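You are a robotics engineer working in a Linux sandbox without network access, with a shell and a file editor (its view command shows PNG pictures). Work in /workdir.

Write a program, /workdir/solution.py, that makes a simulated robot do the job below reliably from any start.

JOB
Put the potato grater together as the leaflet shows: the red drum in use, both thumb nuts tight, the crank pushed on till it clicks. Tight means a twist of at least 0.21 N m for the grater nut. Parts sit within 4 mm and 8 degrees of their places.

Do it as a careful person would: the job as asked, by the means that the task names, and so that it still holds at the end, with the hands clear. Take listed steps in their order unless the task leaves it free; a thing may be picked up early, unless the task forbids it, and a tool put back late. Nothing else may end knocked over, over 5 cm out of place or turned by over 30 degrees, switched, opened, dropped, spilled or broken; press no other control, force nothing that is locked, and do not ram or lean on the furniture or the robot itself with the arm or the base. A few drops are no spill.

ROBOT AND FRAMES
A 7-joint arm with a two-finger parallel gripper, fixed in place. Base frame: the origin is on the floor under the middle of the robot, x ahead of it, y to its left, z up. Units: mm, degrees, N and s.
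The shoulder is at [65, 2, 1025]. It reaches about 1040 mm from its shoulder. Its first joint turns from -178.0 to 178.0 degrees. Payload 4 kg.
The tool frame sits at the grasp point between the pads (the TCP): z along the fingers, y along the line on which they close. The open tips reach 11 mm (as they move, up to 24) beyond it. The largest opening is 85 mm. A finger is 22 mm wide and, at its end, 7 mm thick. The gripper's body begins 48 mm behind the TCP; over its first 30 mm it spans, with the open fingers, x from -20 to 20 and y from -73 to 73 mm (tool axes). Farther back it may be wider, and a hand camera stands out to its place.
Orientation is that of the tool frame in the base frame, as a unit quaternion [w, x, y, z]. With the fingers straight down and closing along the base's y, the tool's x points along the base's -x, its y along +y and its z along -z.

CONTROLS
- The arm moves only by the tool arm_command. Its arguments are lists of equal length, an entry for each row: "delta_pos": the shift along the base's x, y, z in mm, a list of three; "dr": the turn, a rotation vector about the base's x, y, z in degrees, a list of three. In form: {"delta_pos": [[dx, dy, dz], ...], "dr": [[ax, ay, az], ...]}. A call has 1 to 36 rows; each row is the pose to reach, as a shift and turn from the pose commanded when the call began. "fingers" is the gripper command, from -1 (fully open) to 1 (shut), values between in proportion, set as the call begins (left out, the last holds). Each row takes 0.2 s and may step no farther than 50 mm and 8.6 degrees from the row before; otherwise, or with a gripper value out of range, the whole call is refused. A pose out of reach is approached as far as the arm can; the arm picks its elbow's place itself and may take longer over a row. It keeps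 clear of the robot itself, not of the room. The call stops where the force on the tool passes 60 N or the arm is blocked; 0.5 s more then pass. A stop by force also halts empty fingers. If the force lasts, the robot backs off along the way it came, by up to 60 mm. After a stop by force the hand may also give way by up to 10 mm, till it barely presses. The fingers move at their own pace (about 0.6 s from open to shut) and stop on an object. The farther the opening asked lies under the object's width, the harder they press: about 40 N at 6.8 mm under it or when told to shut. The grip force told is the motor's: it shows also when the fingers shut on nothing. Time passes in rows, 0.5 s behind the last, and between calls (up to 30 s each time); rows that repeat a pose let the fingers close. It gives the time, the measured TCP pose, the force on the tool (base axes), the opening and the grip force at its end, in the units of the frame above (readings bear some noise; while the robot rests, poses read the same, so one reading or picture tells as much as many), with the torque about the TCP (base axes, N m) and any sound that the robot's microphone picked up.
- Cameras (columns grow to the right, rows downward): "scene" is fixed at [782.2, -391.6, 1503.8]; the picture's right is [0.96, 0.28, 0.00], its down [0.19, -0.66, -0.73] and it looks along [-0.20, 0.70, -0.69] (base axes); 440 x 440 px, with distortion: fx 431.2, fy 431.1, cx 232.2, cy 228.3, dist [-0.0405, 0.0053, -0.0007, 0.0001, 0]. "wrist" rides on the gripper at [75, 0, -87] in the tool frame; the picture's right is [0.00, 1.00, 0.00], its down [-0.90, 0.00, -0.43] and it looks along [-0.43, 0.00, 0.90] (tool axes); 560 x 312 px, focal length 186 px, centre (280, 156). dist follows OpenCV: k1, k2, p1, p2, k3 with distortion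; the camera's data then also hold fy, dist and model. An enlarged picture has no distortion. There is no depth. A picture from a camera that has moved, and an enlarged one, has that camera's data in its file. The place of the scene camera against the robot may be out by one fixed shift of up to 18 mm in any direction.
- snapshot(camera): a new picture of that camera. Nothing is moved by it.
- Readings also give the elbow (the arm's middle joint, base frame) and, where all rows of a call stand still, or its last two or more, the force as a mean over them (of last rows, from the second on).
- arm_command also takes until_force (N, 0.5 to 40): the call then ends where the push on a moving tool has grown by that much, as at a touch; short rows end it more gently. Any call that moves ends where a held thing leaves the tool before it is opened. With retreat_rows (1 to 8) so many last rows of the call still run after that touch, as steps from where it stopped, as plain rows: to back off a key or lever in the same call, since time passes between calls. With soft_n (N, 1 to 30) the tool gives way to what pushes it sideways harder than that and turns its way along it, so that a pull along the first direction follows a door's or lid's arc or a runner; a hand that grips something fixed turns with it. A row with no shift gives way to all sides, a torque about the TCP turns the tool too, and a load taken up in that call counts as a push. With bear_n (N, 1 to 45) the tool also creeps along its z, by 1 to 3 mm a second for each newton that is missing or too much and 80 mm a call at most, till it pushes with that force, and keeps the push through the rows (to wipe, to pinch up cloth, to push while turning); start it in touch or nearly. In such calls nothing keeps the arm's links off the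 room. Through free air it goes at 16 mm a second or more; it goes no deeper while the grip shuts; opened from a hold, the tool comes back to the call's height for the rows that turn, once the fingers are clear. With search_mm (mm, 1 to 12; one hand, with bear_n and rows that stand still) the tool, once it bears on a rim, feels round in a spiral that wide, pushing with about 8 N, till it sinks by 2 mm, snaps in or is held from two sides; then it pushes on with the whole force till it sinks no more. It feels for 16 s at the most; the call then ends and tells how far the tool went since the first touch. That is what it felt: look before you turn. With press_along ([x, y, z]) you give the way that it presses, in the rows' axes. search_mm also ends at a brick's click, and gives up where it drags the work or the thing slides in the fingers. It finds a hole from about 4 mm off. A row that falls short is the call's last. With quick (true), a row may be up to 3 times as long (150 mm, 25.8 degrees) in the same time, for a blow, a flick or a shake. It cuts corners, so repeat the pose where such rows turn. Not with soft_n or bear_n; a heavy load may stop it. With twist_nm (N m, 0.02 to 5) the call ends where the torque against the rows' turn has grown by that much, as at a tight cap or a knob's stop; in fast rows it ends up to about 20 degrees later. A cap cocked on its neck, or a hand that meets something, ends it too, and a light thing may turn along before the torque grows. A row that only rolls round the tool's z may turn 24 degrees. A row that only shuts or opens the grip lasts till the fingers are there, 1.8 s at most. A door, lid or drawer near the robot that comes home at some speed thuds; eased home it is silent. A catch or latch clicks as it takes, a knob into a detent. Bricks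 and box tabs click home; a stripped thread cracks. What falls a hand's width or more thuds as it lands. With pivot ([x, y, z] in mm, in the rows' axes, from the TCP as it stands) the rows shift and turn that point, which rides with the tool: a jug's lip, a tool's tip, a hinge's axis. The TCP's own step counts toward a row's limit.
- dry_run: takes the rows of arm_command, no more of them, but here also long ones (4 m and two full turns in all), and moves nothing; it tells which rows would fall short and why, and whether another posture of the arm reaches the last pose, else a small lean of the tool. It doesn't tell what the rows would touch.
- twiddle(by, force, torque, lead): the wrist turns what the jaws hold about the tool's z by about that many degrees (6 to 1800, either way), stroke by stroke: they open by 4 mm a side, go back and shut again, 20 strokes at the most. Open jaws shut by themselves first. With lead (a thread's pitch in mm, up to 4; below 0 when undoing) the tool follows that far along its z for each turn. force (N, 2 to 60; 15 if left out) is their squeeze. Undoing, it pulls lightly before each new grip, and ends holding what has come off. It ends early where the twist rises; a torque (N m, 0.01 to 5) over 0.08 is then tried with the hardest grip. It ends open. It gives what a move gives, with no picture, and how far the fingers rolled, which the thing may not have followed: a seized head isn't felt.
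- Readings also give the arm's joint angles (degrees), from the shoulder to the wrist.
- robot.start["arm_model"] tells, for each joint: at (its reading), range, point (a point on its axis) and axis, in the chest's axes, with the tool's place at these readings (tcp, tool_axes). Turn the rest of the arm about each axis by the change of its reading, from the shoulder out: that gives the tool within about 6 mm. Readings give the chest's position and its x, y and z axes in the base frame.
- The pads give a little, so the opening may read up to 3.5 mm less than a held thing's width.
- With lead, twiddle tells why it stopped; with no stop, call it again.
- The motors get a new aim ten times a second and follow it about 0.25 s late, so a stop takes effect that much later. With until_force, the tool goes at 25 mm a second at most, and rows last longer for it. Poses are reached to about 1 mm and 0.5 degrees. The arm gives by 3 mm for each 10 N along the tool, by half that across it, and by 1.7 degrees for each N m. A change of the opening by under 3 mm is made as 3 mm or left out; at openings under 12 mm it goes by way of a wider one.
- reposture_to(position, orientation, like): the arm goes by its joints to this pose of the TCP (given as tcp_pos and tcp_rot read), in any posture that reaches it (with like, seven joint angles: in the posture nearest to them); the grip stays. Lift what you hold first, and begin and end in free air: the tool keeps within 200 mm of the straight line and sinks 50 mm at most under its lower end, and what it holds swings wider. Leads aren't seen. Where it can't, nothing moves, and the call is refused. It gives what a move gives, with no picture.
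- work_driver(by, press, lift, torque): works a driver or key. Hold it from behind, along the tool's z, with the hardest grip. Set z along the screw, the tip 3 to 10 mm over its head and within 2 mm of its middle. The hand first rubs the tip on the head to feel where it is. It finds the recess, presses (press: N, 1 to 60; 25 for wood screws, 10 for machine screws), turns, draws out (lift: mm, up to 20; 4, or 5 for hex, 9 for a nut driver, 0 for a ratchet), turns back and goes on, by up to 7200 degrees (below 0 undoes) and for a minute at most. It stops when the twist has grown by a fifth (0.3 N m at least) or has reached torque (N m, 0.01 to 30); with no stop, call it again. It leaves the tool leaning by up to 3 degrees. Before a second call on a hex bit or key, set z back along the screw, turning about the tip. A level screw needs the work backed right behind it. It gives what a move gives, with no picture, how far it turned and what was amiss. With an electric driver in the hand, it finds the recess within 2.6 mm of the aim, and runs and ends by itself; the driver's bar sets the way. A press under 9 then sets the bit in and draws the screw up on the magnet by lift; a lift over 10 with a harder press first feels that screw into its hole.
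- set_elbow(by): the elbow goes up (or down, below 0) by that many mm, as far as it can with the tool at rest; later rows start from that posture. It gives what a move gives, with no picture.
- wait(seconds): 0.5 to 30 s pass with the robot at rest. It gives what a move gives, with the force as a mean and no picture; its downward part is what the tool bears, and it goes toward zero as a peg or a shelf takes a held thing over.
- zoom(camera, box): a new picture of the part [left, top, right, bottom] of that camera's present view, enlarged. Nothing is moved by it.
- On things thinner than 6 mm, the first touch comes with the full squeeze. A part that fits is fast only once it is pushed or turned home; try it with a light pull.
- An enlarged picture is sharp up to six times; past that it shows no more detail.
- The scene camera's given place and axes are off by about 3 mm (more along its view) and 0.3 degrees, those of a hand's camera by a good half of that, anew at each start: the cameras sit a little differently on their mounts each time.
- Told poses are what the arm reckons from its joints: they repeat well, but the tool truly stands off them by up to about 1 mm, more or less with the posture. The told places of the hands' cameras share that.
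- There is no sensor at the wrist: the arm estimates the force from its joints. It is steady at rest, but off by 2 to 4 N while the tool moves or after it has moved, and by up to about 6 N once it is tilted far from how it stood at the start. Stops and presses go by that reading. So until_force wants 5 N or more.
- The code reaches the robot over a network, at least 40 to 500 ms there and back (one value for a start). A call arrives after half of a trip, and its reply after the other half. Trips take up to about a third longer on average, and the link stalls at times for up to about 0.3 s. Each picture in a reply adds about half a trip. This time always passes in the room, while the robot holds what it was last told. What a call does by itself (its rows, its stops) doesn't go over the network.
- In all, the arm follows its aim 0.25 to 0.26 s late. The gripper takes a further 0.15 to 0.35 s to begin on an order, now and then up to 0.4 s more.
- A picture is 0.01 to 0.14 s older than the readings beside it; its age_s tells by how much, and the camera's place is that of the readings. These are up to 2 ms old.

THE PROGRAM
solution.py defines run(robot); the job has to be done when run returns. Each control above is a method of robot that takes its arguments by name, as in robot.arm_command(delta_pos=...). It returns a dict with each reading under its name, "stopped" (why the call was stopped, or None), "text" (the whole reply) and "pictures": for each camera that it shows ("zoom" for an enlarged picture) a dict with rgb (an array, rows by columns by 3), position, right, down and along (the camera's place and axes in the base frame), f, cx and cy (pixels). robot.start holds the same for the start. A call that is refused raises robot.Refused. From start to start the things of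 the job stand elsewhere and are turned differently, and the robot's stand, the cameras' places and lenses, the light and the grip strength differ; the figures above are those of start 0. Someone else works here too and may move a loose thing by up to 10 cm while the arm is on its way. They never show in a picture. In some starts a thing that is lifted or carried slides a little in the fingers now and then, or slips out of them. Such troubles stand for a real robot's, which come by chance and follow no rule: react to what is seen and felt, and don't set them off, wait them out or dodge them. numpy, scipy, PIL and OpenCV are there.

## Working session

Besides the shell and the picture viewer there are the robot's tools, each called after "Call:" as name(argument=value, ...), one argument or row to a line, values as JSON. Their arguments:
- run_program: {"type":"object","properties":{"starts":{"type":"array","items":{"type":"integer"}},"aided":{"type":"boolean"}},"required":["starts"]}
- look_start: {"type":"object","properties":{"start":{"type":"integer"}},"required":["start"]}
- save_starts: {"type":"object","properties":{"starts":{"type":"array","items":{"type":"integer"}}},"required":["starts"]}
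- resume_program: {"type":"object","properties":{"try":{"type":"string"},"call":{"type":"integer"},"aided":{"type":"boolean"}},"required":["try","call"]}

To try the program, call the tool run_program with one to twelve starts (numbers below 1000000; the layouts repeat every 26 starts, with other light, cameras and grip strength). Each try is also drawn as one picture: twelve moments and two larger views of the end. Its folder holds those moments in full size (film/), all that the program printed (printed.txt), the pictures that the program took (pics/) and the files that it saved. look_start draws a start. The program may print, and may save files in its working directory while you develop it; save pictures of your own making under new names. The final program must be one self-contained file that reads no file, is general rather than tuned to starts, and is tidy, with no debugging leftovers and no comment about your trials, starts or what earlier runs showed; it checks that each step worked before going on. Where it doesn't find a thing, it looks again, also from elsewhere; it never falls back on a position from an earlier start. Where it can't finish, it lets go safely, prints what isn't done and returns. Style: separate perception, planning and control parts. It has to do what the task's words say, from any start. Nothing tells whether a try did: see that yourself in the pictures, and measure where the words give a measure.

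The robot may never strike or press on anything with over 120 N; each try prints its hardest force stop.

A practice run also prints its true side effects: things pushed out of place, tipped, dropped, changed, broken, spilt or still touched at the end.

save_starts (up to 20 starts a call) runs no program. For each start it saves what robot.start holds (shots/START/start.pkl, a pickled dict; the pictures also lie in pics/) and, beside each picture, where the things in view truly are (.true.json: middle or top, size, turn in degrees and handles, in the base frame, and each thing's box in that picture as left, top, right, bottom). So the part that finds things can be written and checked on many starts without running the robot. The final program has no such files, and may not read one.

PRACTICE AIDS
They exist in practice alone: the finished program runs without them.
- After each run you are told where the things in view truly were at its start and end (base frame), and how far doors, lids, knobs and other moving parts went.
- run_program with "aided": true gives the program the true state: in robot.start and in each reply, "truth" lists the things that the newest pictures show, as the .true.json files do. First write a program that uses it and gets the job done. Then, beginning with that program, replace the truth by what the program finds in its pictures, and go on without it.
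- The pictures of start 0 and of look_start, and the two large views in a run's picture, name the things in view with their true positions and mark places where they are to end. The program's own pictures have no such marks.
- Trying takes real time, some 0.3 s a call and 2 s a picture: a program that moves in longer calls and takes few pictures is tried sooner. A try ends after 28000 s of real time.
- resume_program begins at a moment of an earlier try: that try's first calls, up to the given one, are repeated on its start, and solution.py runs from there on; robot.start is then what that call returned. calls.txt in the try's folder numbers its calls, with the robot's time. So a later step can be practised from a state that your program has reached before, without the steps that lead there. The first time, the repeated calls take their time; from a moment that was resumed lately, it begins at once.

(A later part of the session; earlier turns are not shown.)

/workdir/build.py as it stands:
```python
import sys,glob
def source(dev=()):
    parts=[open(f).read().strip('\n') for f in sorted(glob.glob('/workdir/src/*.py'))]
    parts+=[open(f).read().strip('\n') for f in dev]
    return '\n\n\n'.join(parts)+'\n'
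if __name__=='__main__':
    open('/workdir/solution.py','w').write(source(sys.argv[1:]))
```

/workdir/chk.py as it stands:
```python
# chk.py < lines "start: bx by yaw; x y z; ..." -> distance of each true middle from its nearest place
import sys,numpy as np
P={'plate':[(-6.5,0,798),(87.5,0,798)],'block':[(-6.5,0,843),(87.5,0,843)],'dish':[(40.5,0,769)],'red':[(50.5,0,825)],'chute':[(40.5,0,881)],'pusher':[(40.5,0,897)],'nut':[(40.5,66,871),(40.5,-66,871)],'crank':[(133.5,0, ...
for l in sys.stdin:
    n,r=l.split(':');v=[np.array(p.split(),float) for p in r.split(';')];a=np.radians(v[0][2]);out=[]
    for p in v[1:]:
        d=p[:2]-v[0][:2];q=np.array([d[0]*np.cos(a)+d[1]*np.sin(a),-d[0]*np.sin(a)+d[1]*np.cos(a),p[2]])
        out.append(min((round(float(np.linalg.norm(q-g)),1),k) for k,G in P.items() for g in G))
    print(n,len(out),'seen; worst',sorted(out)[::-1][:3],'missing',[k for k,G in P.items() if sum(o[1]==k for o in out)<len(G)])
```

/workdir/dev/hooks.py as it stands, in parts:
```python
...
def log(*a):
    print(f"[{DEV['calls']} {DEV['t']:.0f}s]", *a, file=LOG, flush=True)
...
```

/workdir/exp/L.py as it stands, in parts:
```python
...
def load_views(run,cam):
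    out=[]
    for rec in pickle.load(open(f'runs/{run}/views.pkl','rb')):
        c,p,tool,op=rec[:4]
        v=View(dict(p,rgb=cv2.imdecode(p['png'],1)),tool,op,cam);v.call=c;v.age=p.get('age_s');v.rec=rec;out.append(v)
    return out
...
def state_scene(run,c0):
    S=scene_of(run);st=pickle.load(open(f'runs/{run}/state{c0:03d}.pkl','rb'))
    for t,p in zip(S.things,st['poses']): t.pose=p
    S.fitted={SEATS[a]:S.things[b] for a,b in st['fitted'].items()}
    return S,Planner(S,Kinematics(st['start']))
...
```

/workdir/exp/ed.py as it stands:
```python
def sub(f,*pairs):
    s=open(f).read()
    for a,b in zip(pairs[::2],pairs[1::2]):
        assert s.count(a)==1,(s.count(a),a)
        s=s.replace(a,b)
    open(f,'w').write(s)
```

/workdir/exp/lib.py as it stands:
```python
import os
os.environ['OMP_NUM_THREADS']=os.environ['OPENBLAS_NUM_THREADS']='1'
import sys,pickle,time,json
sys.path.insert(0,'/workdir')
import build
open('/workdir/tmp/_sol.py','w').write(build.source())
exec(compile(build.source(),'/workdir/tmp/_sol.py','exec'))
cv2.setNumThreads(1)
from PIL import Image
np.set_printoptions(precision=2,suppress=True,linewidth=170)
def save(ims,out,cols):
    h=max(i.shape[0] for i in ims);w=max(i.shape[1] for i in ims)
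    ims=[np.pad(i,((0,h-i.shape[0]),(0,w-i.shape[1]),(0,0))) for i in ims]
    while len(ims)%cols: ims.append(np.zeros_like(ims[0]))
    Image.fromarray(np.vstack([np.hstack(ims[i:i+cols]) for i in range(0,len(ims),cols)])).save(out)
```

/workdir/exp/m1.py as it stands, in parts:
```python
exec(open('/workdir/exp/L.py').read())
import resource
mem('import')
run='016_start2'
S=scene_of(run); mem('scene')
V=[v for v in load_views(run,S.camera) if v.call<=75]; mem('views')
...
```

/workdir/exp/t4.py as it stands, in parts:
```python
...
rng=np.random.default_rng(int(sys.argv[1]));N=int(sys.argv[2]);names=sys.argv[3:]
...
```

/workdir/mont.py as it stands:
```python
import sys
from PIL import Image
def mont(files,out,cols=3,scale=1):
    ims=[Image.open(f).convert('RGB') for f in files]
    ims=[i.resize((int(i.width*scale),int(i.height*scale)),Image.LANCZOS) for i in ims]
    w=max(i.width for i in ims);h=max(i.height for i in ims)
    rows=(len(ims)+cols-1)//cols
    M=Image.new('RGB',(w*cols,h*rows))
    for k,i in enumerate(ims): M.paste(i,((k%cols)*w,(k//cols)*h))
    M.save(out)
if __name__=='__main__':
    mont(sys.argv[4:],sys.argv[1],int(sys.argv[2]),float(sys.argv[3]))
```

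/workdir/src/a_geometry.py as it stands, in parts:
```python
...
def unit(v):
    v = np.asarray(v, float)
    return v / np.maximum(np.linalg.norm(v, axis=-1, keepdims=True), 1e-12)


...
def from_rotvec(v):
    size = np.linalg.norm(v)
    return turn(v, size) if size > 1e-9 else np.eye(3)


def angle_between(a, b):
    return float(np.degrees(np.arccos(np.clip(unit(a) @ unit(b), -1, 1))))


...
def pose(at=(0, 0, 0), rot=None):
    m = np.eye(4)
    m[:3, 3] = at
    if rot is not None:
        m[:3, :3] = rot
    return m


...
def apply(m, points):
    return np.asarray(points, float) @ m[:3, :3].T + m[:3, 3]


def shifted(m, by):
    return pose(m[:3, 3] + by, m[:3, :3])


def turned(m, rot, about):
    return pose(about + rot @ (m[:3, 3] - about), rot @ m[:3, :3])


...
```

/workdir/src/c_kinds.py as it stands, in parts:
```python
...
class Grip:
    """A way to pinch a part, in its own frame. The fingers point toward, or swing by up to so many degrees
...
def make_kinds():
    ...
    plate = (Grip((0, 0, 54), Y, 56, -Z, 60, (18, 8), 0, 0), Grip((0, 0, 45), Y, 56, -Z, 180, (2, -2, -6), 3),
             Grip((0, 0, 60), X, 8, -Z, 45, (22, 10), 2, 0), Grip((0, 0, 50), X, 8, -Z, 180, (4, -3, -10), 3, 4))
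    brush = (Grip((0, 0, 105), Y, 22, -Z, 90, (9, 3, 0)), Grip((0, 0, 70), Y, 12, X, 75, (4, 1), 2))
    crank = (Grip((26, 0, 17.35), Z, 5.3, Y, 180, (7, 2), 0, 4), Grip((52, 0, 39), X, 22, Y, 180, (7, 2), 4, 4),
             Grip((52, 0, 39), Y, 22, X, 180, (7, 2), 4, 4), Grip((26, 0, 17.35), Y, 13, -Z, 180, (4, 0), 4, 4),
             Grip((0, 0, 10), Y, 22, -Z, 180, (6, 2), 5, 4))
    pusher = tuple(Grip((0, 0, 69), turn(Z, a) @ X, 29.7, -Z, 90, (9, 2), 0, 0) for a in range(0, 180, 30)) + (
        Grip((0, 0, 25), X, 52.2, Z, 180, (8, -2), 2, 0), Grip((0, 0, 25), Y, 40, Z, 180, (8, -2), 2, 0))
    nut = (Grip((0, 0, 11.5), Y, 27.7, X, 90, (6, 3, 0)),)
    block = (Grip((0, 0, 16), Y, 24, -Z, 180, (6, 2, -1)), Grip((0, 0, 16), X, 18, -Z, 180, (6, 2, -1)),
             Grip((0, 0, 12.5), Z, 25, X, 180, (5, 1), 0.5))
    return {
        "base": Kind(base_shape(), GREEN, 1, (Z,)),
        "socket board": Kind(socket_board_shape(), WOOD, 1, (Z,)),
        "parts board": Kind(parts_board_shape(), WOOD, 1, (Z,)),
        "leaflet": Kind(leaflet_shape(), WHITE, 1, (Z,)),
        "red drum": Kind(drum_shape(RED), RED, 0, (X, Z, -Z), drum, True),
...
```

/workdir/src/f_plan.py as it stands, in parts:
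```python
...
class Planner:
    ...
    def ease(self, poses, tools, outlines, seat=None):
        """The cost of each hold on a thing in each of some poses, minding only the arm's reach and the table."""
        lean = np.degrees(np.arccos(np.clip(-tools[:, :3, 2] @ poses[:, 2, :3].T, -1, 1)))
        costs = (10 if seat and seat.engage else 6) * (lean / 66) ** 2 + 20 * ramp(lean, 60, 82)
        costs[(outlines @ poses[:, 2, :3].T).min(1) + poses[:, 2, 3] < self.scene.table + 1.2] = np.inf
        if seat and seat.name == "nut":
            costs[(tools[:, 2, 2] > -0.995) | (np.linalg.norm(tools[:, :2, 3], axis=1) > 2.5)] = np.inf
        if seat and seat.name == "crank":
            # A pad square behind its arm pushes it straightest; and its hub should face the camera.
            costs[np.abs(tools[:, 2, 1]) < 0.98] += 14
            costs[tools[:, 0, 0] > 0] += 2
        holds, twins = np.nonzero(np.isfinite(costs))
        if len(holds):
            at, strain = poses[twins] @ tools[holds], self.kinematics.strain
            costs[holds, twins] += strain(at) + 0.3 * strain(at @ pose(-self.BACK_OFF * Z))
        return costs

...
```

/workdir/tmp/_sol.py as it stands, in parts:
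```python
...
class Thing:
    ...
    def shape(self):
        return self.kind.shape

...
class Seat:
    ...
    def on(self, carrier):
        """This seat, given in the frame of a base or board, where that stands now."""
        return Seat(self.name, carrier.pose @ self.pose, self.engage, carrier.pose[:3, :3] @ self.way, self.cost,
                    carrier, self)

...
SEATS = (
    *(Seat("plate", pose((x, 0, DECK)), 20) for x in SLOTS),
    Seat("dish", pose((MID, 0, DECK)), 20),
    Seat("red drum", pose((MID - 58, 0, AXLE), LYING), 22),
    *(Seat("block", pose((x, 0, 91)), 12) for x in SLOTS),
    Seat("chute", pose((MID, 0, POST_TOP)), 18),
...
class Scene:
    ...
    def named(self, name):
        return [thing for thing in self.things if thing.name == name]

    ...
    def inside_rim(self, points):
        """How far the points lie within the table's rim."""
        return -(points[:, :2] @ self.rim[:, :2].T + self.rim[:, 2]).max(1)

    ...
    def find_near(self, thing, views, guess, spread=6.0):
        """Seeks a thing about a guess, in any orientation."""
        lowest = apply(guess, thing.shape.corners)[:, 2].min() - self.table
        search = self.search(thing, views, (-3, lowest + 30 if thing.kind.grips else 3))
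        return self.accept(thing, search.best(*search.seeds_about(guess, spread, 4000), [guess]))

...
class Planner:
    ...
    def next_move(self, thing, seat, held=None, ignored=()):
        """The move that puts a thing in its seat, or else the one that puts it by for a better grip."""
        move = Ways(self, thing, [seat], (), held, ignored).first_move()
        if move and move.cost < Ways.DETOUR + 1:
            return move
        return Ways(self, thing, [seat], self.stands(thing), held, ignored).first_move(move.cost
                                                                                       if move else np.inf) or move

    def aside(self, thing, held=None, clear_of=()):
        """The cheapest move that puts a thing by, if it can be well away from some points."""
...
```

Call:
run_program(
  starts=[19,20,21,22,23,24,25],
)

```text
start 19: the program ran to its end; ended at 1209 s after 623 calls; force stops 0; side effects: none; picture: runs/032_start19/film.png
truly, at the start (base frame, mm): grater base middle [335.0, -282.0, 807.0], turned -81.0 degrees; side plate middle [279.0, 9.0, 794.0], turned -87.0 degrees; bearing block middle [268.0, -640.0, 762.0], turned 140.0 degrees; fine drum middle [640.0, 111.0, 767.0], turned 91.0 degrees; side plate middle [282.0, -51.0, 794.0], turned -87.0 degrees; bearing block middle [515.0, -643.0, 762.0], turned -69.0 degrees; medium drum middle [436.0, -85.0, 808.0], turned 116.0 degrees; catch dish middle [281.0, 89.0, 765.0], turned 148.0 degrees; coarse drum middle [279.0, -530.0, 778.0], turned -180.0 degrees; feed chute middle [510.0, -530.0, 774.0], turned 0.0 degrees; potato pusher middle [399.0, 110.0, 788.0], turned -87.0 degrees; drum brush middle [409.0, 5.0, 810.0], turned -87.0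 degrees; grater nut middle [410.0, -599.0, 759.0], turned 22.0 degrees; grater nut middle [569.0, -690.0, 751.0], turned 160.0 degrees; grater crank middle [381.0, -529.0, 761.0], turned 0.0 degrees; socket board middle [387.0, 44.0, 757.0], turned -87.0 degrees
truly, at the end (base frame, mm): grater base middle [335.0, -282.0, 807.0], turned -81.0 degrees; side plate middle [348.0, -368.0, 798.0], turned 99.0 degrees; bearing block middle [334.0, -275.0, 843.0], turned 99.0 degrees; fine drum middle [275.0, -223.0, 824.0], turned 103.0 degrees; side plate middle [334.0, -276.0, 798.0], turned -81.0 degrees; bearing block middle [349.0, -369.0, 843.0], turned -81.0 degrees; medium drum middle [373.0, -208.0, 824.0], turned 162.0 degrees; catch dish middle [342.0, -321.0, 769.0], turned 99.0 degrees; coarse drum middle [343.0, -333.0, 825.0], turned -171.0 degrees; feed chute middle [341.0, -323.0, 881.0], turned 99.0 degrees; potato pusher middle [342.0, -323.0, 897.0], turned -81.0 degrees; drum brush middle [320.0, -192.0, 815.0], turned 138.0 degrees; grater nut middle [276.0, -332.0, 871.0], turned 71.0 degrees; grater nut middle [406.0, -312.0, 871.0], turned -72.0 degrees; grater crank middle [354.0, -415.0, 799.0], turned -171.0 degrees; parts board middle [405.0, -560.0, 747.0], turned -90.0 degrees
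The grater is put together.

start 20: the program ran to its end; ended at 1388 s after 636 calls; force stops 0; side effects: none; picture: runs/032_start20/film.png
truly, at the start (base frame, mm): grater base middle [307.0, 309.0, 807.0], turned 53.0 degrees; side plate middle [63.0, 496.0, 794.0], turned -46.0 degrees; bearing block middle [554.0, -11.0, 749.0], turned -20.0 degrees; fine drum middle [91.0, 650.0, 818.0], turned -85.0 degrees; side plate middle [105.0, 453.0, 794.0], turned -46.0 degrees; bearing block middle [570.0, 144.0, 762.0], turned 132.0 degrees; medium drum middle [330.0, 467.0, 768.0], turned -99.0 degrees; catch dish middle [4.0, 571.0, 765.0], turned -46.0 degrees; coarse drum middle [418.0, 108.0, 778.0], turned -134.0 degrees; feed chute middle [579.0, 273.0, 774.0], turned 46.0 degrees; potato pusher middle [211.0, 518.0, 788.0], turned -92.0 degrees; drum brush middle [163.0, 580.0, 810.0], turned -46.0 degrees; grater nut middle [685.0, 180.0, 759.0], turned -58.0 degrees; grater nut middle [731.0, 226.0, 751.0], turned 97.0 degrees; grater crank middle [489.0, 182.0, 761.0], turned 46.0 degrees; socket board middle [121.0, 594.0, 757.0], turned -46.0 degrees
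truly, at the end (base frame, mm): grater base middle [308.0, 309.0, 807.0], turned 52.0 degrees; side plate middle [361.0, 378.0, 798.0], turned -127.0 degrees; bearing block middle [361.0, 378.0, 843.0], turned 52.0 degrees; fine drum middle [306.0, 225.0, 824.0], turned 140.0 degrees; side plate middle [304.0, 303.0, 798.0], turned -128.0 degrees; bearing block middle [304.0, 303.0, 843.0], turned -128.0 degrees; medium drum middle [227.0, 285.0, 824.0], turned 154.0 degrees; catch dish middle [332.0, 341.0, 769.0], turned -127.0 degrees; coarse drum middle [338.0, 349.0, 825.0], turned -37.0 degrees; feed chute middle [332.0, 341.0, 881.0], turned -128.0 degrees; potato pusher middle [332.0, 341.0, 897.0], turned 52.0 degrees; drum brush middle [252.0, 236.0, 815.0], turned -61.0 degrees; grater nut middle [385.0, 301.0, 871.0], turned 154.0 degrees; grater nut middle [280.0, 381.0, 871.0], turned 33.0 degrees; grater crank middle [389.0, 415.0, 799.0], turned -38.0 degrees; parts board middle [528.0, 177.0, 747.0], turned -44.0 degrees
The grater is put together.

start 21: the program ran to its end; ended at 1513 s after 785 calls; force stops 0; side effects: none; picture: runs/032_start21/film.png
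truly, at the start (base frame, mm): grater base middle [490.0, -212.0, 807.0], turned 179.0 degrees; side plate middle [336.0, 50.0, 794.0], turned -88.0 degrees; bearing block middle [440.0, -646.0, 757.0], turned -172.0 degrees; fine drum middle [564.0, 126.0, 820.0], turned -88.0 degrees; side plate middle [337.0, -10.0, 794.0], turned -88.0 degrees; bearing block middle [440.0, -554.0, 762.0], turned -180.0 degrees; medium drum middle [425.0, -24.0, 818.0], turned 131.0 degrees; catch dish middle [296.0, 121.0, 765.0], turned -118.0 degrees; coarse drum middle [328.0, -480.0, 778.0], turned 180.0 degrees; feed chute middle [565.0, -492.0, 774.0], turned -158.0 degrees; potato pusher middle [475.0, 136.0, 788.0], turned 119.0 degrees; drum brush middle [466.0, 44.0, 810.0], turned -88.0 degrees; grater nut middle [535.0, -614.0, 759.0], turned -92.0 degrees; grater nut middle [475.0, -640.0, 751.0], turned 15.0 degrees; grater crank middle [431.0, -479.0, 761.0], turned 0.0 degrees; parts board middle [455.0, -510.0, 747.0], turned -90.0 degrees
truly, at the end (base frame, mm): grater base middle [490.0, -212.0, 807.0], turned 179.0 degrees; side plate middle [496.0, -212.0, 798.0], turned 179.0 degrees; bearing block middle [403.0, -211.0, 843.0], turned 179.0 degrees; fine drum middle [558.0, -163.0, 824.0], turned -14.0 degrees; side plate middle [403.0, -211.0, 798.0], turned 179.0 degrees; bearing block middle [497.0, -212.0, 843.0], turned 179.0 degrees; medium drum middle [557.0, -262.0, 824.0], turned 146.0 degrees; catch dish middle [449.0, -213.0, 769.0], turned 180.0 degrees; coarse drum middle [440.0, -212.0, 825.0], turned 90.0 degrees; feed chute middle [449.0, -212.0, 881.0], turned 179.0 degrees; potato pusher middle [449.0, -211.0, 897.0], turned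 0.0 degrees; drum brush middle [581.0, -212.0, 815.0], turned -83.0 degrees; grater nut middle [449.0, -277.0, 871.0], turned 172.0 degrees; grater nut middle [450.0, -145.0, 871.0], turned -34.0 degrees; grater crank middle [357.0, -210.0, 799.0], turned 90.0 degrees; potato grater leaflet middle [758.0, -160.0, 873.0], turned -94.0 degrees
Setback in fitting the block: the block is not to be seen where it can be taken.
Setback in fitting the block: the block is not to be seen where it can be taken.
Setback in fitting the pusher: the pusher slipped out.
Setback in fitting the pusher: the pusher slipped out.
The grater is put together.

start 22: the program ran to its end; ended at 1296 s after 646 calls; force stops 0; side effects: none; picture: runs/032_start22/film.png
truly, at the start (base frame, mm): grater base middle [401.0, 274.0, 807.0], turned 58.0 degrees; side plate middle [166.0, 416.0, 794.0], turned -39.0 degrees; bearing block middle [533.0, -63.0, 749.0], turned -174.0 degrees; fine drum middle [257.0, 639.0, 820.0], turned -39.0 degrees; side plate middle [213.0, 378.0, 794.0], turned -39.0 degrees; bearing block middle [710.0, 41.0, 762.0], turned 153.0 degrees; medium drum middle [342.0, 570.0, 820.0], turned -39.0 degrees; catch dish middle [78.0, 464.0, 765.0], turned -42.0 degrees; coarse drum middle [509.0, 42.0, 778.0], turned -136.0 degrees; feed chute middle [676.0, 203.0, 774.0], turned 44.0 degrees; potato pusher middle [216.0, 560.0, 788.0], turned 121.0 degrees; drum brush middle [256.0, 511.0, 810.0], turned -39.0 degrees; grater nut middle [781.0, 99.0, 759.0], turned 26.0 degrees; grater nut middle [676.0, -23.0, 752.0], turned -68.0 degrees; grater crank middle [582.0, 114.0, 761.0], turned 44.0 degrees; socket board middle [212.0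, 521.0, 757.0], turned -39.0 degrees
truly, at the end (base frame, mm): grater base middle [401.0, 274.0, 807.0], turned 58.0 degrees; side plate middle [398.0, 268.0, 798.0], turned -122.0 degrees; bearing block middle [448.0, 349.0, 843.0], turned 58.0 degrees; fine drum middle [408.0, 190.0, 824.0], turned -24.0 degrees; side plate middle [448.0, 348.0, 798.0], turned -122.0 degrees; bearing block middle [398.0, 268.0, 843.0], turned -122.0 degrees; medium drum middle [322.0, 243.0, 824.0], turned -24.0 degrees; catch dish middle [422.0, 309.0, 769.0], turned -121.0 degrees; coarse drum middle [429.0, 318.0, 825.0], turned -32.0 degrees; feed chute middle [423.0, 309.0, 881.0], turned 58.0 degrees; potato pusher middle [423.0, 309.0, 897.0], turned 57.0 degrees; drum brush middle [352.0, 196.0, 815.0], turned -24.0 degrees; grater nut middle [366.0, 343.0, 871.0], turned -3.0 degrees; grater nut middle [478.0, 273.0, 871.0], turned 83.0 degrees; grater crank middle [472.0, 389.0, 799.0], turned 148.0 degrees; socket board middle [212.0, 520.0, 757.0], turned -39.0 degrees
Setback in fitting the nut: the nut slipped out.
The grater is put together.

start 23: the program ran to its end; ended at 1348 s after 621 calls; force stops 0; side effects: none; picture: runs/032_start23/film.png
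truly, at the start (base frame, mm): grater base middle [470.0, 298.0, 807.0], turned 160.0 degrees; side plate middle [222.0, 444.0, 794.0], turned -46.0 degrees; bearing block middle [660.0, -85.0, 762.0], turned -55.0 degrees; fine drum middle [339.0, 606.0, 818.0], turned 21.0 degrees; side plate middle [264.0, 401.0, 794.0], turned -46.0 degrees; bearing block middle [669.0, 41.0, 762.0], turned 162.0 degrees; medium drum middle [418.0, 530.0, 818.0], turned -165.0 degrees; catch dish middle [147.0, 494.0, 765.0], turned 126.0 degrees; coarse drum middle [566.0, 23.0, 778.0], turned -137.0 degrees; feed chute middle [735.0, 181.0, 774.0], turned 43.0 degrees; potato pusher middle [220.0, 572.0, 788.0], turned 120.0 degrees; drum brush middle [323.0, 527.0, 810.0], turned -46.0 degrees; grater nut middle [696.0, -15.0, 759.0], turned -33.0 degrees; grater nut middle [870.0, 152.0, 754.0], turned 136.0 degrees; grater crank middle [640.0, 94.0, 761.0], turned 43.0 degrees; socket board middle [281.0, 542.0, 757.0], turned -46.0 degrees
truly, at the end (base frame, mm): grater base middle [470.0, 298.0, 807.0], turned 160.0 degrees; side plate middle [477.0, 296.0, 798.0], turned 160.0 degrees; bearing block middle [477.0, 296.0, 843.0], turned -20.0 degrees; fine drum middle [551.0, 323.0, 824.0], turned 96.0 degrees; side plate middle [389.0, 327.0, 798.0], turned 160.0 degrees; bearing block middle [388.0, 327.0, 843.0], turned 160.0 degrees; medium drum middle [517.0, 228.0, 824.0], turned -150.0 degrees; catch dish middle [433.0, 312.0, 769.0], turned 160.0 degrees; coarse drum middle [422.0, 316.0, 825.0], turned 70.0 degrees; feed chute middle [433.0, 311.0, 881.0], turned 160.0 degrees; potato pusher middle [432.0, 312.0, 897.0], turned 160.0 degrees; drum brush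 middle [557.0, 267.0, 815.0], turned -46.0 degrees; grater nut middle [455.0, 374.0, 871.0], turned 13.0 degrees; grater nut middle [410.0, 250.0, 871.0], turned -121.0 degrees; grater crank middle [343.0, 343.0, 799.0], turned -109.0 degrees; potato grater leaflet middle [754.0, 502.0, 873.0], turned -51.0 degrees
The grater is put together.

start 24: the program ran to its end; ended at 1551 s after 672 calls; force stops 0; side effects: none; picture: runs/032_start24/film.png
truly, at the start (base frame, mm): grater base middle [402.0, -209.0, 807.0], turned -87.0 degrees; side plate middle [312.0, 69.0, 794.0], turned -103.0 degrees; bearing block middle [239.0, -637.0, 752.0], turned -100.0 degrees; fine drum middle [493.0, 230.0, 768.0], turned -148.0 degrees; side plate middle [299.0, 11.0, 794.0], turned -103.0 degrees; bearing block middle [477.0, -592.0, 762.0], turned 165.0 degrees; medium drum middle [416.0, -74.0, 769.0], turned -91.0 degrees; catch dish middle [337.0, 129.0, 765.0], turned 70.0 degrees; coarse drum middle [289.0, -475.0, 778.0], turned 179.0 degrees; feed chute middle [517.0, -458.0, 774.0], turned -177.0 degrees; potato pusher middle [455.0, 134.0, 788.0], turned -103.0 degrees; drum brush middle [434.0, 34.0, 811.0], turned -105.0 degrees; grater nut middle [420.0, -572.0, 759.0], turned -2.0 degrees; grater nut middle [505.0, -650.0, 749.0], turned -49.0 degrees; grater crank middle [392.0, -475.0, 761.0], turned -1.0 degrees; potato grater leaflet middle [752.0, -147.0, 873.0], turned -93.0 degrees
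truly, at the end (base frame, mm): grater base middle [402.0, -209.0, 807.0], turned -87.0 degrees; side plate middle [402.0, -202.0, 798.0], turned 93.0 degrees; bearing block middle [401.0, -202.0, 843.0], turned -87.0 degrees; fine drum middle [348.0, -144.0, 824.0], turned -117.0 degrees; side plate middle [407.0, -295.0, 798.0], turned 93.0 degrees; bearing block middle [407.0, -295.0, 843.0], turned 93.0 degrees; medium drum middle [448.0, -139.0, 824.0], turned -24.0 degrees; catch dish middle [402.0, -249.0, 769.0], turned -88.0 degrees; coarse drum middle [405.0, -258.0, 825.0], turned -177.0 degrees; feed chute middle [404.0, -249.0, 881.0], turned -87.0 degrees; potato pusher middle [404.0, -249.0, 897.0], turned -87.0 degrees; drum brush middle [397.0, -117.0, 815.0], turned 129.0 degrees; grater nut middle [338.0, -252.0, 871.0], turned 112.0 degrees; grater nut middle [470.0, -245.0, 871.0], turned 136.0 degrees; grater crank middle [407.0, -341.0, 799.0], turned -177.0 degrees; potato grater leaflet middle [752.0, -147.0, 873.0], turned -93.0 degrees
Setback in fitting the nut: the nut has been moved.
The grater is put together.

start 25: the program ran to its end; ended at 1395 s after 677 calls; force stops 0; side effects: none; picture: runs/032_start25/film.png
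truly, at the start (base frame, mm): grater base middle [430.0, 327.0, 807.0], turned 51.0 degrees; side plate middle [209.0, 422.0, 794.0], turned -47.0 degrees; bearing block middle [623.0, -116.0, 762.0], turned -35.0 degrees; fine drum middle [199.0, 541.0, 818.0], turned -22.0 degrees; side plate middle [250.0, 379.0, 794.0], turned -47.0 degrees; bearing block middle [654.0, -5.0, 762.0], turned -69.0 degrees; medium drum middle [323.0, 429.0, 818.0], turned -84.0 degrees; catch dish middle [114.0, 457.0, 765.0], turned 51.0 degrees; coarse drum middle [521.0, -10.0, 778.0], turned -132.0 degrees; feed chute middle [677.0, 185.0, 774.0], turned -130.0 degrees; potato pusher middle [354.0, 544.0, 788.0], turned 106.0 degrees; drum brush middle [311.0, 504.0, 810.0], turned -47.0 degrees; grater nut middle [746.0, 24.0, 759.0], turned -46.0 degrees; grater nut middle [800.0, 97.0, 759.0], turned -83.0 degrees; grater crank middle [589.0, 66.0, 761.0], turned 48.0 degrees; parts board middle [629.0, 63.0, 747.0], turned -42.0 degrees
truly, at the end (base frame, mm): grater base middle [429.0, 327.0, 807.0], turned 51.0 degrees; side plate middle [425.0, 322.0, 798.0], turned -129.0 degrees; bearing block middle [484.0, 395.0, 843.0], turned 51.0 degrees; fine drum middle [426.0, 243.0, 824.0], turned -21.0 degrees; side plate middle [484.0, 395.0, 798.0], turned 51.0 degrees; bearing block middle [425.0, 322.0, 843.0], turned 51.0 degrees; medium drum middle [348.0, 306.0, 824.0], turned -84.0 degrees; catch dish middle [454.0, 358.0, 769.0], turned 51.0 degrees; coarse drum middle [461.0, 367.0, 825.0], turned -39.0 degrees; feed chute middle [454.0, 359.0, 881.0], turned 51.0 degrees; potato pusher middle [455.0, 359.0, 897.0], turned -129.0 degrees; drum brush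 middle [372.0, 256.0, 815.0], turned -47.0 degrees; grater nut middle [506.0, 317.0, 871.0], turned -104.0 degrees; grater nut middle [403.0, 400.0, 871.0], turned -11.0 degrees; grater crank middle [515.0, 430.0, 799.0], turned -39.0 degrees; socket board middle [269.0, 519.0, 757.0], turned -47.0 degrees
Setback in fitting the block: the block slipped out.
Setback in fitting the nut: the nut has been moved.
Setback in fitting the crank: the crank slipped out.
The grater is put together.
```

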